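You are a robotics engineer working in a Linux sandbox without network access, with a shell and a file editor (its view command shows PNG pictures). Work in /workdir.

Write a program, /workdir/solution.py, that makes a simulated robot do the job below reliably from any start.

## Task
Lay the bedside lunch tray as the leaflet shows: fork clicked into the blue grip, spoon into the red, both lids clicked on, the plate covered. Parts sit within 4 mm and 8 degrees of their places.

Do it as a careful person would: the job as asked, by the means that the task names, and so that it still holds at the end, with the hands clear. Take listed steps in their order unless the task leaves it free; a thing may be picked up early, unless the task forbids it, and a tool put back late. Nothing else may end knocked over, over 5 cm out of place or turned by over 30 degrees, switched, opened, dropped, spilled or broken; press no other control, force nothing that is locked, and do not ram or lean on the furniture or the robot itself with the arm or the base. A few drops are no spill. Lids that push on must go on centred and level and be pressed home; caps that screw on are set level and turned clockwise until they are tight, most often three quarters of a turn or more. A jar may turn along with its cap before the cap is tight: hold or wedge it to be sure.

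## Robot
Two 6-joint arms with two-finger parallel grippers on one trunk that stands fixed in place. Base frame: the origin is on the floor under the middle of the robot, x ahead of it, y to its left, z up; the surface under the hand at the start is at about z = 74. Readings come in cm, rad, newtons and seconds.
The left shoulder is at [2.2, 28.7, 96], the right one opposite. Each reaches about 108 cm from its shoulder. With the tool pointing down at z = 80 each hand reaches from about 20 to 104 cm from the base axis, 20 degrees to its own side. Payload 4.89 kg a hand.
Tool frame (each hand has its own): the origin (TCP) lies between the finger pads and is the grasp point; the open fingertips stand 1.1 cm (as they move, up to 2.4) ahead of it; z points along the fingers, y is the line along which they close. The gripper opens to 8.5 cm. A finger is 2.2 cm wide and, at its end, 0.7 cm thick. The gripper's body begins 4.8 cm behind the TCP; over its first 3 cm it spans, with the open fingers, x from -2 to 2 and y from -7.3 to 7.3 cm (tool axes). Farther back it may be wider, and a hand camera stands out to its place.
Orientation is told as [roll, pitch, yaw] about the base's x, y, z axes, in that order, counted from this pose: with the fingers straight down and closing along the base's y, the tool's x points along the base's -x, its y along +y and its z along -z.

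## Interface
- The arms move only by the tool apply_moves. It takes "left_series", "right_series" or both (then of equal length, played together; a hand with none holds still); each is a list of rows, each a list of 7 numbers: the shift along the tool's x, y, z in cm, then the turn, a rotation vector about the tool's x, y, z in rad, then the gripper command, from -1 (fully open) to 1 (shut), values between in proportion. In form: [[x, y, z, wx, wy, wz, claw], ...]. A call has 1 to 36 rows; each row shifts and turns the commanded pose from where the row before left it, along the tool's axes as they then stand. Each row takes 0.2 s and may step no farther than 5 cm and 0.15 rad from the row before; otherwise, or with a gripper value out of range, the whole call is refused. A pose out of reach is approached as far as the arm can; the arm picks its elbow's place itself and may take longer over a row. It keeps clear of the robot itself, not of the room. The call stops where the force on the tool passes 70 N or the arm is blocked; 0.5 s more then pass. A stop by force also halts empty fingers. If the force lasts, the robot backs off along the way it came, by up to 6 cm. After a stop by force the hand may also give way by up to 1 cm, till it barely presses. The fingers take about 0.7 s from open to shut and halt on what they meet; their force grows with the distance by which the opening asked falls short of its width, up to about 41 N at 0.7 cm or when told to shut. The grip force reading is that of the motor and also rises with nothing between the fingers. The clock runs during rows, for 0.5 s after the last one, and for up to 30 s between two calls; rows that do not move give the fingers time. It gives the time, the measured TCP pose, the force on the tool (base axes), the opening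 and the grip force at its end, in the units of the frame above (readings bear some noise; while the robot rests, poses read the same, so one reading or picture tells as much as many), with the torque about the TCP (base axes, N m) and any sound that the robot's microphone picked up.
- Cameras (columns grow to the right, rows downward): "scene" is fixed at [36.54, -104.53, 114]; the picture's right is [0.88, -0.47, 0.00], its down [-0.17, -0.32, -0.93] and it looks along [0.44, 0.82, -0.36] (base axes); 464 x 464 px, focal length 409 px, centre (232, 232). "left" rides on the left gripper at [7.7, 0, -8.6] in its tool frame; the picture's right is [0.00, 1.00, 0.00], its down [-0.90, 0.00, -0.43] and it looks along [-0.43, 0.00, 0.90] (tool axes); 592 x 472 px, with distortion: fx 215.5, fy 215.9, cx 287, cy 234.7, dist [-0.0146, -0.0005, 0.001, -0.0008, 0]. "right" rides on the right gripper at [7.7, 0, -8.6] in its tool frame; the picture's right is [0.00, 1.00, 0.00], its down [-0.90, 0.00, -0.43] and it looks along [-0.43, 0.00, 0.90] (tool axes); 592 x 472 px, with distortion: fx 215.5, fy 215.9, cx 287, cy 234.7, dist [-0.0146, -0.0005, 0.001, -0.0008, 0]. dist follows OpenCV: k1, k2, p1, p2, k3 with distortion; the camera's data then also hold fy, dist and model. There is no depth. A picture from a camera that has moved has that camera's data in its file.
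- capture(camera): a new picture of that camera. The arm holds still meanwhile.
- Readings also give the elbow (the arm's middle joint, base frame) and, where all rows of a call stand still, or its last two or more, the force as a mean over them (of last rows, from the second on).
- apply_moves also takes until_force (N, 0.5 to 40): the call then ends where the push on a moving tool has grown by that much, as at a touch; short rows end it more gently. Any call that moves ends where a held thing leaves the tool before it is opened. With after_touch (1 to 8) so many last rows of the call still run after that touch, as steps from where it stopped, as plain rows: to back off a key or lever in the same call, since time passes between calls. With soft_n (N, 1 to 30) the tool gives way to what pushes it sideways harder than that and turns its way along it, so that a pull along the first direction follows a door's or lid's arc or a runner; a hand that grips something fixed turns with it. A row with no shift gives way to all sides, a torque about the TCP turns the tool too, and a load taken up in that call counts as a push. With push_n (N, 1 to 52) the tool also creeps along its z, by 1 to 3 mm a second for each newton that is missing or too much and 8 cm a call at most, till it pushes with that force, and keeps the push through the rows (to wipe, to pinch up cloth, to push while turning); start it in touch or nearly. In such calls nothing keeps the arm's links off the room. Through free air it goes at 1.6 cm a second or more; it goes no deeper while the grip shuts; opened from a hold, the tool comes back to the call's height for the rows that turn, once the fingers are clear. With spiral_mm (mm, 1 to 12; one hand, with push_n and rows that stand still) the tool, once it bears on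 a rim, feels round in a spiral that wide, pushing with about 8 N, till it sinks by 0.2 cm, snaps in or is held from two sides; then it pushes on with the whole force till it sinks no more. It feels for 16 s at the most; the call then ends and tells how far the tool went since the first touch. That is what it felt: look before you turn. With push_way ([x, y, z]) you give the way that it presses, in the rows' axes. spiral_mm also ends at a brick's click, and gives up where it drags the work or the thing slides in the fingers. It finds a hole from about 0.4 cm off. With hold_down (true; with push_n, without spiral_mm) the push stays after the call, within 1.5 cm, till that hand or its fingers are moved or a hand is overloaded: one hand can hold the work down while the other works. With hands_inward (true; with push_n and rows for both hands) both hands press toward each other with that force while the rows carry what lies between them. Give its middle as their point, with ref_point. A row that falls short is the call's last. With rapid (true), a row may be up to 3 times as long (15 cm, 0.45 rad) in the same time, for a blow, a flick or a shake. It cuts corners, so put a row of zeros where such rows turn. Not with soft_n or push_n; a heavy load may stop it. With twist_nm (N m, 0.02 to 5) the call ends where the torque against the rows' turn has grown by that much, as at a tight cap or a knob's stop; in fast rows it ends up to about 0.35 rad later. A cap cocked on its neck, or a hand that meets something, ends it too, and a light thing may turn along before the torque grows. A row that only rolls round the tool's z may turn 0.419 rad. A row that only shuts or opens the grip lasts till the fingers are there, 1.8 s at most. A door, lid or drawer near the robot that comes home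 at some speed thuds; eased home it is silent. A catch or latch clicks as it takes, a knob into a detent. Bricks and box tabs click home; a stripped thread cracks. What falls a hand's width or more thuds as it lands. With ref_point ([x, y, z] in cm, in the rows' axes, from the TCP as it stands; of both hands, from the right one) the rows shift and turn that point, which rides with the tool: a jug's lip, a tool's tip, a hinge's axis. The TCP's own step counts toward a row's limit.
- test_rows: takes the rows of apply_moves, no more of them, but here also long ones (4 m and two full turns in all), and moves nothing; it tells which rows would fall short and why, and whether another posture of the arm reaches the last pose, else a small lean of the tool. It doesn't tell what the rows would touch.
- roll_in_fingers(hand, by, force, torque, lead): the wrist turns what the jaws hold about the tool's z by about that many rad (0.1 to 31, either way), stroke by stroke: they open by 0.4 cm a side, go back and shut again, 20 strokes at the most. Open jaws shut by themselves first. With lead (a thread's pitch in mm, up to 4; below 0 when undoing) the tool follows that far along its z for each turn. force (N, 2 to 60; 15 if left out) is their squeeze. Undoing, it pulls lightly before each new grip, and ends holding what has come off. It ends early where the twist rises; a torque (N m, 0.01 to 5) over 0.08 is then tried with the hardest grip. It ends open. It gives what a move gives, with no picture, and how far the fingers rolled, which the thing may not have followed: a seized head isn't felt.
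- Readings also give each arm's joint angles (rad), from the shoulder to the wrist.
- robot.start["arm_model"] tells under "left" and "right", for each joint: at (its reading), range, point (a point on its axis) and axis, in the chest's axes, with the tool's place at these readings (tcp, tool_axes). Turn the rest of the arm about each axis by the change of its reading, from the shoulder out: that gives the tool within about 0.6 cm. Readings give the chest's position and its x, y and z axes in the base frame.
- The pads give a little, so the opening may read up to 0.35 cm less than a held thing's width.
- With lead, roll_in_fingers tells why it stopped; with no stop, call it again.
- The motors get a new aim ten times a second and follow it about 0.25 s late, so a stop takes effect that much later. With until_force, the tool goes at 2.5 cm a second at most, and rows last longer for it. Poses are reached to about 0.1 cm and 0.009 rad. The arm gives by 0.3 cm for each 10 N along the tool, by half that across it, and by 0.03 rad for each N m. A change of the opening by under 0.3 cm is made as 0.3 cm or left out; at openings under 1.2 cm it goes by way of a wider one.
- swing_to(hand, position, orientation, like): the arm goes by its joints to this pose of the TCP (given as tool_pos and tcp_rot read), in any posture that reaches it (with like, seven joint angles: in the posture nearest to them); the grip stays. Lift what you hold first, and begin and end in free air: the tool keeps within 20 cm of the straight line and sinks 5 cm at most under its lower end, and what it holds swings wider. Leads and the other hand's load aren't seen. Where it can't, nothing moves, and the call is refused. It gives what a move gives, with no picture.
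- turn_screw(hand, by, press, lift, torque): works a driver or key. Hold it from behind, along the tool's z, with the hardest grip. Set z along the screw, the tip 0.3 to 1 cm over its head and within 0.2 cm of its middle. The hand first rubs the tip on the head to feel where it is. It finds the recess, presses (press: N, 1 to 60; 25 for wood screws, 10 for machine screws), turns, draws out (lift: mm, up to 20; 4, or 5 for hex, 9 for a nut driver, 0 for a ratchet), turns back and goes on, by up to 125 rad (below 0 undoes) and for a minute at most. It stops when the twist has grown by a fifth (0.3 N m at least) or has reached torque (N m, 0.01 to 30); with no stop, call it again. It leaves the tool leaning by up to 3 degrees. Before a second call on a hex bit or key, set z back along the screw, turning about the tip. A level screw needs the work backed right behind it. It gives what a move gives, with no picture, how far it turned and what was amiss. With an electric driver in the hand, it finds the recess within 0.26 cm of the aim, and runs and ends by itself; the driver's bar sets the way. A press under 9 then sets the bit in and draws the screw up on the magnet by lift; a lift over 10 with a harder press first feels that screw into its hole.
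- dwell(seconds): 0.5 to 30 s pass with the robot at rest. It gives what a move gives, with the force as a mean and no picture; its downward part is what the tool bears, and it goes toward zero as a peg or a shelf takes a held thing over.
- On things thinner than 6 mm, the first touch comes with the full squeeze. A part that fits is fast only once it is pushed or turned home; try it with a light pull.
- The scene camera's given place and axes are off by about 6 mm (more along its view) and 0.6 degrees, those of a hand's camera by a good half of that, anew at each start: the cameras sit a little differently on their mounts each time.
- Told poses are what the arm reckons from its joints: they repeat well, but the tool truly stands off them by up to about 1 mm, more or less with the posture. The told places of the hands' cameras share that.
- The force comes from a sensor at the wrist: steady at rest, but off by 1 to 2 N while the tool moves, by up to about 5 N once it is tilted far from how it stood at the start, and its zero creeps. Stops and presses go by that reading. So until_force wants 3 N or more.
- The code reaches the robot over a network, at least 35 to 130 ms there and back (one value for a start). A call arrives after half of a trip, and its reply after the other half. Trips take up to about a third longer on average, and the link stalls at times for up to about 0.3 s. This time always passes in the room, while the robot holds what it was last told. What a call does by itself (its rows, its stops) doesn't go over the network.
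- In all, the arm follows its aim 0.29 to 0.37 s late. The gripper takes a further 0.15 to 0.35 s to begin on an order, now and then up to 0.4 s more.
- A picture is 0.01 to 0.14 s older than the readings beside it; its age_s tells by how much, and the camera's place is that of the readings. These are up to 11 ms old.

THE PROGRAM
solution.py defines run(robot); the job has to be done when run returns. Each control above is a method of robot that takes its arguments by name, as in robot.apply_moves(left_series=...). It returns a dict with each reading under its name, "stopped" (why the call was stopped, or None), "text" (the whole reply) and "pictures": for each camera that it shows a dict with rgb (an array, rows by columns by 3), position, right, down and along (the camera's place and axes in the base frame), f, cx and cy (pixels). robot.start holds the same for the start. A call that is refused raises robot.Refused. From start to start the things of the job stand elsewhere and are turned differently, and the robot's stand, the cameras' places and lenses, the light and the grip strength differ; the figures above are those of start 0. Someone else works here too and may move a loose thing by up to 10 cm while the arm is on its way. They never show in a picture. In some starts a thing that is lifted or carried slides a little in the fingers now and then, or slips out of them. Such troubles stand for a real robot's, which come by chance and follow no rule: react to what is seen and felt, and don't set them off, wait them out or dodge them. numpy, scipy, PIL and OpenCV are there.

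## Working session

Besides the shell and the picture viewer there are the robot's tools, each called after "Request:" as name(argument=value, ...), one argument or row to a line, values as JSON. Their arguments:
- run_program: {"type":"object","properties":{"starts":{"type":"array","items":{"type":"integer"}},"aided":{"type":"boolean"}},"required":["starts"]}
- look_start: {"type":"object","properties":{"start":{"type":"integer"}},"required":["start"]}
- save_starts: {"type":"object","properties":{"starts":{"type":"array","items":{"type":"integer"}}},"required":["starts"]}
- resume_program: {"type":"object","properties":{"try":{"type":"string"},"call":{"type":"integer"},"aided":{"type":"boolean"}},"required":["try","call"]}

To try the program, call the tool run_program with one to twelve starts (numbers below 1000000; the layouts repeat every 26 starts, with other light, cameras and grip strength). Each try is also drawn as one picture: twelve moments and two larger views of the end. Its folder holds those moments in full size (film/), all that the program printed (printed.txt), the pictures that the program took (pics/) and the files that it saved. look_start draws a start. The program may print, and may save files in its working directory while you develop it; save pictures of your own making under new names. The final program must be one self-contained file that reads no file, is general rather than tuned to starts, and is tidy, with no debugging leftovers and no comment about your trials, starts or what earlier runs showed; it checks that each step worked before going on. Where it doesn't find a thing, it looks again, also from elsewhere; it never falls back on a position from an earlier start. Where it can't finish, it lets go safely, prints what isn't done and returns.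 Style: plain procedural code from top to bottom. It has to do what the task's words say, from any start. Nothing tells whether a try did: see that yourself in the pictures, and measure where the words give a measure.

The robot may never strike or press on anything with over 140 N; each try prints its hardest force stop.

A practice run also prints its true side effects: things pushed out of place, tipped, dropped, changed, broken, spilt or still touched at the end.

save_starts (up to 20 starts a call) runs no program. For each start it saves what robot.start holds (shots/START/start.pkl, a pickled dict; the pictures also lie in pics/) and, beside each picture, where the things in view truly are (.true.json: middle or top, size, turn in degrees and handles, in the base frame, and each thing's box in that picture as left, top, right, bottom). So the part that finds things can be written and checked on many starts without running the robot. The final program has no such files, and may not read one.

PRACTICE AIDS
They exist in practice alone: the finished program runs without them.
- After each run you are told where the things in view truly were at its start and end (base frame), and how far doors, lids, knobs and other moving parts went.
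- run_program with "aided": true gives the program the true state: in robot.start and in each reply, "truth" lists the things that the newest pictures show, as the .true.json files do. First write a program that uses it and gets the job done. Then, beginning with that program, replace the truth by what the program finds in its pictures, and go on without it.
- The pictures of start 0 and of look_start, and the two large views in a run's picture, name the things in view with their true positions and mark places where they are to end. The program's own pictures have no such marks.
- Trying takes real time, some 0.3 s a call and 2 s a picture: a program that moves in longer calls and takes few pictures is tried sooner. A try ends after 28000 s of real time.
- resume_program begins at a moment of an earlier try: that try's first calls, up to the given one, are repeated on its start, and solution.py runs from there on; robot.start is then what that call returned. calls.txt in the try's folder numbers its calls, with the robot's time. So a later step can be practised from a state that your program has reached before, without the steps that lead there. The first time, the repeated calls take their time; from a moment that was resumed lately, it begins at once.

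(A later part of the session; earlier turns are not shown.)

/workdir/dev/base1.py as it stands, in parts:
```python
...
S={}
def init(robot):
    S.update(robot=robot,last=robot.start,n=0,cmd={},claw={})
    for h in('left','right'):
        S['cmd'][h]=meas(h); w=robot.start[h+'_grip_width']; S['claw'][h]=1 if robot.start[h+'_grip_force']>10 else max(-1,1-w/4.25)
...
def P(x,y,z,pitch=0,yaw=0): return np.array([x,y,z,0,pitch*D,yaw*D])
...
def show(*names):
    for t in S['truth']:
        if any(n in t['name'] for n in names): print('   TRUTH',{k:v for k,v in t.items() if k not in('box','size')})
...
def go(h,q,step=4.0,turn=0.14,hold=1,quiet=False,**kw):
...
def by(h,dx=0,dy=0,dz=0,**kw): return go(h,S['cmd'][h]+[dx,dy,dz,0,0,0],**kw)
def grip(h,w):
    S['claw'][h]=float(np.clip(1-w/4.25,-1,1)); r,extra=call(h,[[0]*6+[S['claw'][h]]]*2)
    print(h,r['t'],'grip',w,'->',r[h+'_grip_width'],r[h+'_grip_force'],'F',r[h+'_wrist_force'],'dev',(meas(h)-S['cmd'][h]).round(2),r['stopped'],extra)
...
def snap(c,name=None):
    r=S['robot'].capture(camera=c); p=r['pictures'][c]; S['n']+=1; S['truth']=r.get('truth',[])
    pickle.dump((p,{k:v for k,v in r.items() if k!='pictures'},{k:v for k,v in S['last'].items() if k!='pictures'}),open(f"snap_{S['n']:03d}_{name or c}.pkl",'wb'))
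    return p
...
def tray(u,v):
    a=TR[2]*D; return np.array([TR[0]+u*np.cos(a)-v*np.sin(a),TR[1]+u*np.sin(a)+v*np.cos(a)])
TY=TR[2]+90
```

```bash
cd /workdir; head -60 runs/012_start12/printed.txt | cut -c1-260
```

```text
left 103.3 go [43.23 18.82 95.  ] err [ 0.09 -0.02  0.04] [-0.003 -0.005  0.006] F [-0.6, -0.4, -0.3] T [0.07, -0.15, 0.04] w 8.51 0.1 None []
left 105.0 go [43.23 18.82 81.  ] err [ 0.08 -0.01  0.02] [-0.003 -0.005  0.006] F [-0.8, -0.2, -0.6] T [0.06, -0.19, 0.03] w 8.51 0.1 None []
left 107.9 go [ 43.18 -10.4   81.  ] err [ 0.24 -0.    0.11] [-0.001 -0.005  0.006] F [-0.8, -0.5, -0.9] T [0.11, -0.21, 0.04] w 8.51 0.0 None []
left 110.8 go [ 43.18 -10.4   75.8 ] err [ 0.31 -0.02  0.11] [-0.001 -0.005  0.006] F [-0.7, -0.3, 0.1] T [0.08, -0.13, 0.02] w 8.51 0.2 None []
left 114.0 go [ 45.87 -10.49  75.8 ] err [-0.28 -0.01  0.08] [-0.002 -0.005  0.005] F [-1.3, -0.3, -0.4] T [0.09, -0.16, 0.02] w 8.51 0.0 stopped in row 13 (left hand): the force on the tool changed by as much as was asked; the commanded pose now lies on the r
right 115.4 go [59.71 -8.39 78.4 ] err [ 0.19 -0.02  0.03] [ 0.005 -0.005 -0.004] F [4.5, 0.8, -0.7] T [-0.11, 0.06, -0.02] w 1.01 28.0 None []
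  left [-1.0, -0.5, -0.7] [45.59, -10.5, 75.88]
right 116.7 go [59.56 -8.39 78.4 ] err [ 0.26 -0.    0.09] [ 0.004 -0.008 -0.004] F [7.2, 0.7, -0.6] T [-0.2, -0.09, -0.01] w 1.01 27.5 None []
  left [-3.4, -0.7, -1.0] [45.55, -10.51, 75.87]
right 117.9 go [59.41 -8.38 78.4 ] err [0.35 0.   0.15] [ 0.005 -0.01  -0.002] F [7.4, 0.4, -0.9] T [-0.06, -0.17, 0.01] w 1.01 27.6 None ['heard: snap']
  left [-4.0, -0.5, -1.1] [45.54, -10.51, 75.87]
right 119.2 go [59.26 -8.37 78.4 ] err [0.41 0.01 0.17] [ 0.005 -0.012 -0.001] F [10.8, 0.2, -0.6] T [-0.09, -0.15, 0.07] w 1.01 27.9 None []
  left [-5.9, -0.7, -0.9] [45.46, -10.49, 75.88]
   TRUTH {'name': 'bedside tray', 'centre': [61.2, -6.6, 75.5], 'yaw': -92.0, 'tilt': 0, 'foot_top_z': [74.0, 76.9]}
   TRUTH {'name': 'short fork', 'centre': [59.9, -8.4, 76.9], 'yaw': 88.0, 'tilt': 89, 'foot_top_z': [76.5, 77.4]}
right 120.6 go [59.11 -8.37 78.4 ] err [ 0.46 -0.    0.2 ] [ 0.005 -0.014 -0.002] F [12.9, 0.0, -0.3] T [-0.03, -0.17, 0.07] w 1.01 28.0 None []
  left [-7.5, -0.2, -0.6] [45.42, -10.53, 75.89]
right 122.3 go [58.96 -8.36 78.4 ] err [ 0.25 -0.05  0.05] [ 0.002 -0.01  -0.001] F [20.2, 1.1, -0.7] T [-0.06, -0.24, 0.05] w 1.01 27.9 None []
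  left [-15.1, -0.9, -0.6] [45.13, -10.53, 75.89]
right 123.5 go [58.81 -8.36 78.4 ] err [ 0.28 -0.02  0.03] [ 0.002 -0.01  -0.001] F [20.4, 1.0, -0.4] T [-0.04, -0.32, 0.05] w 1.01 27.4 None []
  left [-15.6, -1.1, -0.8] [45.12, -10.53, 75.89]
right 124.8 go [58.66 -8.35 78.4 ] err [ 0.26 -0.03  0.01] [ 0.002 -0.012 -0.001] F [20.5, 1.3, -0.8] T [-0.1, -0.36, 0.07] w 1.01 28.3 None []
  left [-15.4, -1.0, -0.8] [45.12, -10.53, 75.89]
   TRUTH {'name': 'bedside tray', 'centre': [60.8, -6.6, 75.5], 'yaw': -92.0, 'tilt': 0, 'foot_top_z': [74.0, 76.9]}
   TRUTH {'name': 'short fork', 'centre': [59.6, -8.4, 76.8], 'yaw': 88.0, 'tilt': 90, 'foot_top_z': [76.4, 77.2]}
right 126.2 go [58.51 -8.35 78.4 ] err [ 0.32 -0.03  0.03] [ 0.002 -0.012 -0.001] F [20.5, 1.9, -0.5] T [-0.21, -0.35, 0.08] w 1.01 27.8 None []
  left [-15.2, -1.0, -0.3] [45.12, -10.53, 75.89]
right 127.5 go [58.36 -8.34 78.4 ] err [ 0.32 -0.03  0.02] [ 0.002 -0.012  0.001] F [21.0, 0.5, -0.1] T [-0.06, -0.33, 0.1] w 1.01 27.8 None []
  left [-16.7, -1.2, -0.4] [45.1, -10.56, 75.86]
right 128.8 go [58.21 -8.34 78.4 ] err [ 0.42 -0.    0.04] [ 0.    -0.014  0.001] F [23.8, 0.0, -0.9] T [-0.04, -0.31, 0.17] w 1.01 28.3 None []
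  left [-18.4, -1.0, -0.4] [45.06, -10.55, 75.85]
right 130.0 go [58.06 -8.33 78.4 ] err [ 0.49 -0.06  0.11] [ 0.002 -0.017 -0.001] F [25.2, 1.0, -1.3] T [-0.05, -0.45, 0.09] w 1.01 27.7 None []
  left [-20.2, -1.0, -0.4] [44.98, -10.55, 75.89]
   TRUTH {'name': 'bedside tray', 'centre': [60.6, -6.6, 75.5], 'yaw': -92.0, 'tilt': 0, 'foot_top_z': [74.0, 76.9]}
   TRUTH {'name': 'short fork', 'centre': [59.4, -8.4, 76.9], 'yaw': 88.0, 'tilt': 90, 'foot_top_z': [76.4, 77.3]}
right 131.8 go [57.91 -8.33 78.4 ] err [ 0.28 -0.02  0.14] [ 0.    -0.012  0.004] F [34.6, 0.5, -2.1] T [-0.05, -0.64, 0.2] w 1.01 27.9 None []
  left [-29.9, -0.4, 0.8] [44.66, -10.56, 75.84]
right 133.1 go [57.76 -8.32 78.4 ] err [0.38 0.   0.17] [ 0.    -0.014  0.007] F [35.7, 0.0, -2.5] T [-0.09, -0.76, 0.27] w 1.01 28.3 None []
  left [-31.2, -0.3, 1.2] [44.62, -10.56, 75.84]
right 134.4 go [57.61 -8.32 78.4 ] err [ 0.46 -0.01  0.14] [ 0.    -0.014  0.007] F [38.5, -0.4, -1.4] T [-0.01, -0.76, 0.29] w 1.01 27.4 None []
  left [-33.3, -0.3, 1.4] [44.55, -10.52, 75.85]
right 135.7 go [57.46 -8.31 78.4 ] err [ 0.52 -0.05  0.19] [ 0.    -0.017  0.006] F [40.6, 0.5, -1.5] T [-0.05, -0.84, 0.25] w 1.01 27.6 None []
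  left [-35.5, -0.2, 1.3] [44.45, -10.52, 75.84]
   TRUTH {'name': 'bedside tray', 'centre': [60.1, -6.5, 75.5], 'yaw': -91.0, 'tilt': 0, 'foot_top_z': [74.0, 76.9]}
   TRUTH {'name': 'short fork', 'centre': [58.8, -8.4, 77.0], 'yaw': 88.0, 'tilt': 89, 'foot_top_z': [76.5, 77.4]}
   TRUTH {'name': 'bedside tray', 'centre': [60.1, -6.5, 75.5], 'yaw': -91.0, 'tilt': 0, 'foot_top_z': [74.0, 76.9]}
   TRUTH {'name': 'weighted grip', 'centre': [51.9, -8.2, 76.7], 'yaw': -91.0, 'tilt': 89, 'foot_top_z': [74.6, 78.8]}
   TRUTH {'name': 'weighted grip', 'centre': [52.2, -12.9, 76.6], 'yaw': -91.0, 'tilt': 90, 'foot_top_z': [74.6, 78.6]}
   TRUTH {'name': 'short fork', 'centre': [58.8, -8.4, 77.0], 'yaw': 88.0, 'tilt': 89, 'foot_top_z': [76.5, 77.4]}
t: 135.7
left_tool_pos: [44.45, -10.52, 75.84]
left_tcp_rot: [0.0, -0.514, -0.027]
left_wrist_force: [-35.5, -0.2, 1.3]
left_mean force: [-35.14, -0.31, 1.55]
left_torque: [0.1, -0.05, 0.44]
left_grip_width: 8.57
left_grip_force: 0.6
left_joint angles: [0.871, 0.735, 0.0, 1.895, 2.99, 1.948, 0.775]
left_elbow: [23.8, 19.8, 127.61]
right_tool_pos: [57.98, -8.36, 78.59]
```

```bash
cd /workdir; ls runs/006_start12/*.pkl; python3 dev/view.py 0.6 runs/006_start12/snap*.pkl
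```

```text
runs/006_start12/snap_001_tray.pkl
runs/006_start12/snap_002_tray.pkl
runs/006_start12/snap_003_cradle.pkl
runs/006_start12/snap_004_cradle.pkl
runs/006_start12/snap_005_cradle.pkl
runs/006_start12/snap_006_cradle.pkl
runs/006_start12/snap_007_slot.pkl
runs/006_start12/snap_008_rings.pkl
runs/006_start12/snap_009_cutlery.pkl
runs/006_start12/snap_010_cutlery.pkl
runs/006_start12/snap_011_spout.pkl
runs/006_start12/snap_012_holder.pkl
runs/006_start12/snap_013_beaker.pkl
runs/006_start12/snap_014_bowl.pkl
runs/006_start12/snap_015_cup.pkl
runs/006_start12/snap_016_pot.pkl
runs/006_start12/snap_017_pot.pkl
runs/006_start12/snap_018_bowl.pkl
runs/006_start12/snap_019_grip.pkl
runs/006_start12/snap_020_grip.pkl
runs/006_start12/snap_021_plate.pkl
runs/006_start12/snap_022_cover.pkl
runs/006_start12/snap_023_card.pkl
runs/006_start12/snap_024_card.pkl
runs/006_start12/snap_025_plate.pkl
runs/006_start12/snap_026_cover.pkl
```

View /workdir/tmp/a.png

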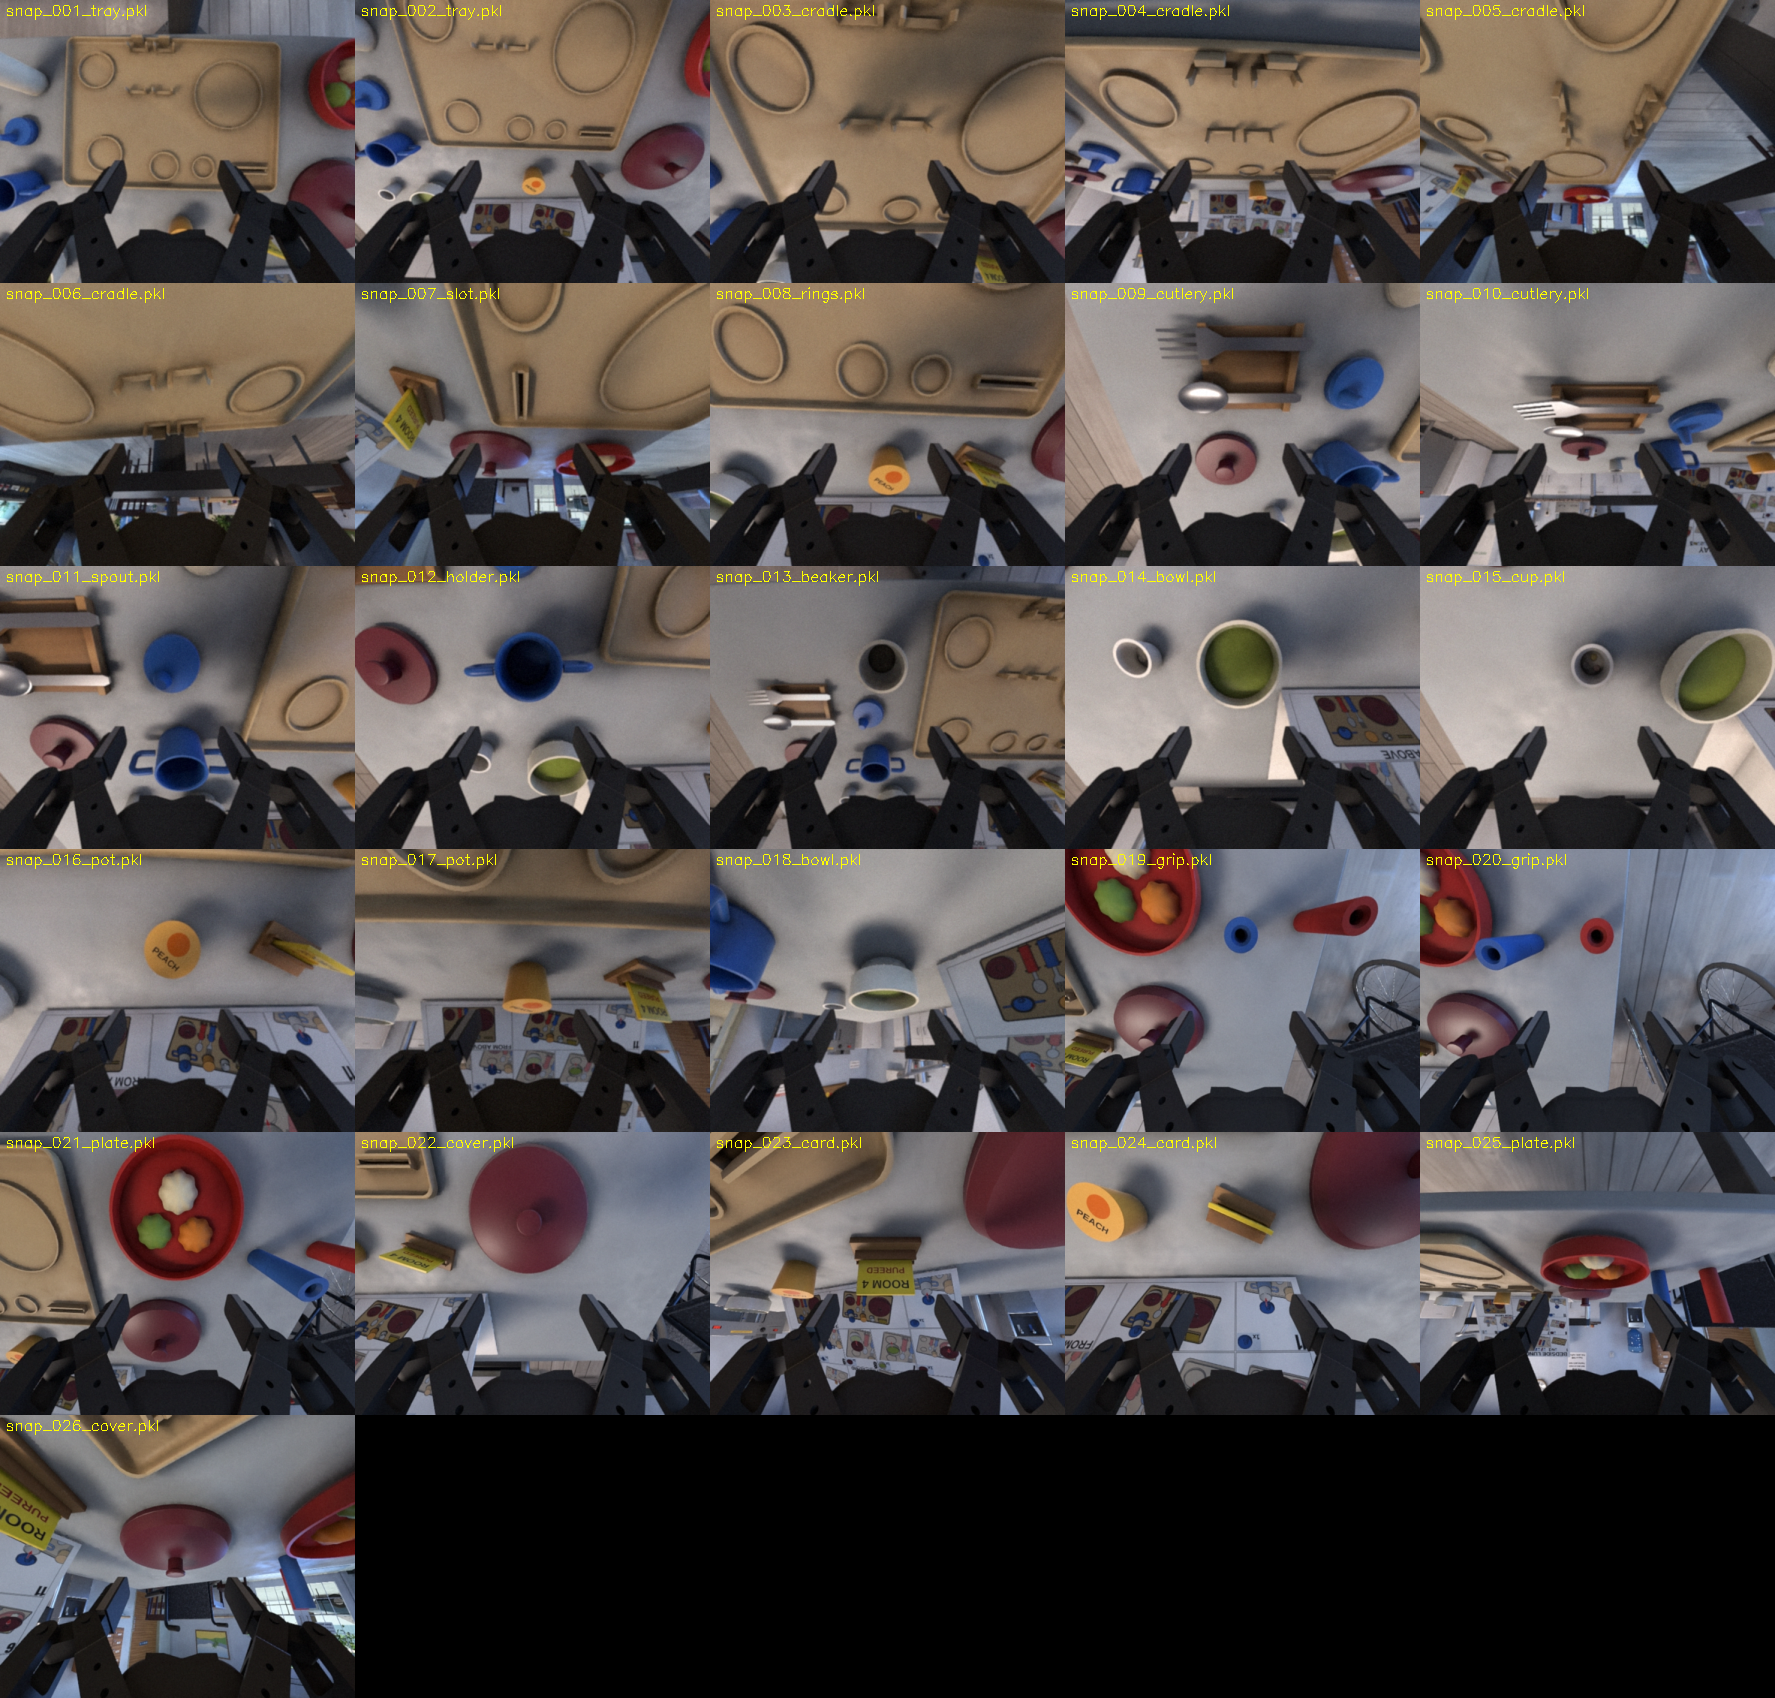

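```bash
cd /workdir; cat dev/base1.py > solution.py; cat >> solution.py <<'E'
def move(h,nm,xy,z,yaw,w0,w1,uv,yaw2,off=(0,0),drop=0.7,force=3,lift=12,press=0):
    print('=====',nm)
    grip(h,w0)
    o=lambda y:Rot.from_euler('z',y*D).apply([*off,0])[:2]
    p=np.array(xy)+o(yaw)
    go(h,P(*S['cmd'][h][:2],96,0,S['cmd'][h][5]/D),quiet=True)
    go(h,P(*p,96,0,yaw),quiet=True); go(h,P(*p,z+5,0,yaw),quiet=True); snap(h,'pre')
    go(h,P(*p,z,0,yaw),step=0.5,until_force=5); grip(h,w1); show(nm); by(h,dz=2,step=0.5); go(h,P(*p,z+lift,0,yaw),step=2); snap(h,'held'); show(nm)
    t=tray(*uv)+o(yaw2)
    go(h,P(*t,z+lift,0,yaw2),step=3); go(h,P(*t,z+drop+2,0,yaw2),step=2); snap(h,'above'); show(nm); print('  aim',tray(*uv))
    go(h,P(*t,z+drop-2.5,0,yaw2),step=0.2,until_force=force); snap(h,'down'); show(nm)
    if press:
        for i in range(14):
            r=by(h,dz=-0.15,hold=2)
            if 'heard' in r['text']: print(list(r)); break
            if r[h+'_wrist_force'][2]>press: break
        snap(h,'pressed'); show(nm)
    grip(h,w0); by(h,dz=6,step=1.5); snap(h,'after'); show(nm,'tray')
def run(robot):
    init(robot)
    L,R='left','right'
    go(L,P(55,35,105))
    move(R,'pot',(83.3,-5.1),77.9,10,7,0,(1.11,9.83),10)
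    move(R,'cup',(88.2,-42.3),77.6,0,6,0,(-6.3,9.83),10)
    go(R,P(55,-40,105))
    move(L,'card',(83.8,8.8),80.2,-113,2.5,0,(-14.65,9.9),TY-90,drop=0.3)
    move(L,'lipped',(56,28),77.6,6,2.4,0,(-10.61,-4.0),TY,off=(0,-8.1),lift=8)
    move(L,'cover',(78.9,25.4),79.8,0,5,0,(-10.61,-4.0),0,drop=3.5)
    go(L,P(55,35,105))
    move(R,'soup bowl',(89.1,-30.8),79.5,0,2.4,0,(14.55,-7.98),0,off=(0,-4.02))
    move(R,'bowl lid',(75.3,-50.6),77.8,0,5,0,(14.55,-7.98),0,drop=5.0,press=45)
    move(R,'holder',(74.8,-34.9),78.2,92,7.5,0,(12.43,7.84),TY+90)
    move(R,'beaker',(54.8,-33.5),82.3,0,7,0,(12.43,7.84),0,drop=1.2,lift=14)
    move(R,'spout',(64.3,-36.0),76.25,53,7.5,0,(12.43,7.84),TY+90,drop=9.7,lift=16,press=45)
    go(R,P(55,-40,105))
E
```

```text
(no output)
```

Request:
run_program(
  starts=[12],
  aided=true,
)

```text
start 12: the program ran to its end; ended at 312 s after 209 calls; force stops 0; side effects: lt pot broken; picture: runs/013_start12/film.png
truly, at the start (base frame, cm): bedside tray middle [61.3, -6.6, 75.5], turned -92.0 degrees; lipped plate middle [56.0, 28.0, 75.6], turned -84.0 degrees; pea soup bowl middle [89.1, -30.8, 76.3], turned 91.0 degrees; two-handled holder middle [74.8, -34.9, 76.5], turned 92.0 degrees; peach dessert pot middle [83.3, -5.1, 76.2], turned 49.0 degrees; tablet cup middle [88.2, -42.3, 75.5], turned -13.0 degrees; plate cover middle [78.9, 25.4, 76.8], turned -96.0 degrees; feeding beaker middle [54.8, -33.5, 78.6], turned -116.0 degrees; diet card middle [83.8, 8.8, 77.3], turned -113.0 degrees; weighted grip middle [61.4, 41.3, 79.0], turned -47.0 degrees; weighted grip middle [59.9, 50.7, 79.0], turned -132.0 degrees; short fork middle [60.5, -49.0, 75.8], turned 0.0 degrees; short spoon middle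 [65.5, -48.7, 75.5], turned 0.0 degrees; soup bowl lid middle [75.3, -50.6, 75.5], turned -20.0 degrees; spout lid middle [64.3, -36.0, 75.7], turned 53.0 degrees; cutlery rest middle [63.0, -48.3, 74.7], turned -90.0 degrees
truly, at the end (base frame, cm): bedside tray middle [61.3, -6.6, 75.5], turned -92.0 degrees; lipped plate middle [57.8, 3.9, 76.3], turned -91.0 degrees; pea soup bowl middle [52.9, -21.0, 77.1], turned 90.0 degrees; two-handled holder middle [68.7, -19.5, 77.2], turned 88.0 degrees; peach dessert pot middle [71.1, -8.3, 76.9], turned 49.0 degrees; tablet cup middle [71.3, -0.8, 76.2], turned -4.0 degrees; plate cover middle [78.8, 35.1, 76.8], turned -96.0 degrees; feeding beaker middle [68.8, -19.5, 79.7], turned -116.0 degrees; diet card middle [71.8, 7.3, 77.7], turned -92.0 degrees; weighted grip middle [61.4, 41.3, 79.0], turned -47.0 degrees; weighted grip middle [59.9, 50.7, 79.0], turned -132.0 degrees; short fork middle [60.5, -49.0, 75.8], turned 0.0 degrees; short spoon middle [65.5, -48.7, 75.5], turned 0.0 degrees; soup bowl lid middle [52.9, -21.0, 80.2], turned -20.0 degrees; spout lid middle [68.9, -19.5, 85.2], turned 89.0 degrees; cutlery rest middle [63.0, -48.3, 74.7], turned -90.0 degrees
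-0.11, 0.03, 0.0] w 5.6 27.8 None []
right 291.4 go [ 68.7  -19.54  85.27] err [0.06 0.02 0.4 ] [-0.002  0.     0.   ] F [-1.0, 0.8, 9.3] T [-0.12, 0.06, 0.0] w 5.6 28.1 None []
right 292.7 go [ 68.7  -19.54  85.12] err [ 0.07 -0.01  0.54] [-0.004 -0.001 -0.001] F [-1.4, 1.6, 13.5] T [-0.14, 0.07, 0.0] w 5.6 28.2 None []
right 294.0 go [ 68.77 -19.55  85.51] err [-0.03  0.01  0.14] [-0.001  0.002  0.   ] F [-0.4, 1.2, 15.2] T [-0.14, 0.09, 0.0] w 5.6 27.4 None []
right 295.3 go [ 68.77 -19.55  85.36] err [0.03 0.02 0.24] [-0.003  0.002  0.   ] F [-1.2, 0.5, 17.0] T [-0.08, -0.02, -0.01] w 5.6 27.8 None []
right 296.6 go [ 68.77 -19.55  85.21] err [0.03 0.03 0.3 ] [-0.003  0.002  0.   ] F [-0.3, 0.6, 17.0] T [-0.08, 0.1, -0.01] w 5.6 28.0 None []
right 297.8 go [ 68.77 -19.55  85.06] err [0.06 0.03 0.22] [-0.003  0.002  0.   ] F [-0.9, -0.3, 17.1] T [0.06, 0.05, 0.01] w 5.6 27.5 None []
right 299.1 go [ 68.77 -19.55  84.91] err [0.05 0.05 0.18] [-0.002  0.001  0.   ] F [-0.7, 0.9, 14.8] T [-0.11, 0.05, -0.01] w 5.6 27.5 None []
right 300.4 go [ 68.77 -19.55  84.76] err [0.05 0.04 0.22] [-0.003  0.002  0.   ] F [-0.5, 0.7, 15.7] T [-0.09, 0.03, -0.02] w 5.6 26.8 None []
right 301.7 go [ 68.77 -19.55  84.61] err [0.08 0.06 0.25] [-0.003  0.002  0.   ] F [-0.7, 0.8, 15.6] T [-0.1, 0.01, -0.01] w 5.6 26.7 None []
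right 303.0 go [ 68.77 -19.55  84.46] err [0.09 0.05 0.22] [-0.003  0.002  0.   ] F [-1.0, 0.3, 15.6] T [-0.04, -0.03, 0.0] w 5.56 27.0 None []
right 304.3 go [ 68.77 -19.55  84.31] err [0.08 0.04 0.26] [-0.003  0.002  0.   ] F [-0.8, 0.9, 15.6] T [-0.13, -0.03, -0.02] w 5.56 26.3 None []
right 305.6 go [ 68.77 -19.55  84.16] err [0.06 0.05 0.19] [-0.003  0.002  0.   ] F [-0.7, 0.2, 16.1] T [-0.03, -0.01, -0.02] w 5.56 27.2 None []
   TRUTH {'name': 'spout lid', 'centre': [68.9, -19.5, 85.1], 'yaw': 89.0, 'tilt': 0, 'foot_top_z': [83.4, 86.8]}
right 307.5 grip 7.5 -> 7.56 0.0 F [-0.9, 0.3, 0.8] dev [ 0.06  0.05  0.14 -0.    0.    0.  ] None []
right 309.2 go [ 68.77 -19.55  90.16] err [-0.04 -0.02 -0.55] [ 0.006 -0.002  0.   ] F [-0.3, 0.4, -0.4] T [-0.07, 0.0, -0.05] w 7.56 0.0 None []
   TRUTH {'name': 'bedside tray', 'centre': [61.3, -6.6, 75.5], 'yaw': -92.0, 'tilt': 0, 'foot_top_z': [74.0, 76.9]}
   TRUTH {'name': 'spout lid', 'centre': [68.9, -19.5, 85.2], 'yaw': 89.0, 'tilt': 0, 'foot_top_z': [83.5, 86.9]}
right 312.4 go [ 55. -40. 105.] err [ 0.07 -0.05 -0.01] [-0.002 -0.007  0.004] F [-0.2, 0.4, 0.1] T [-0.08, -0.01, -0.01] w 7.56 0.2 None []
```

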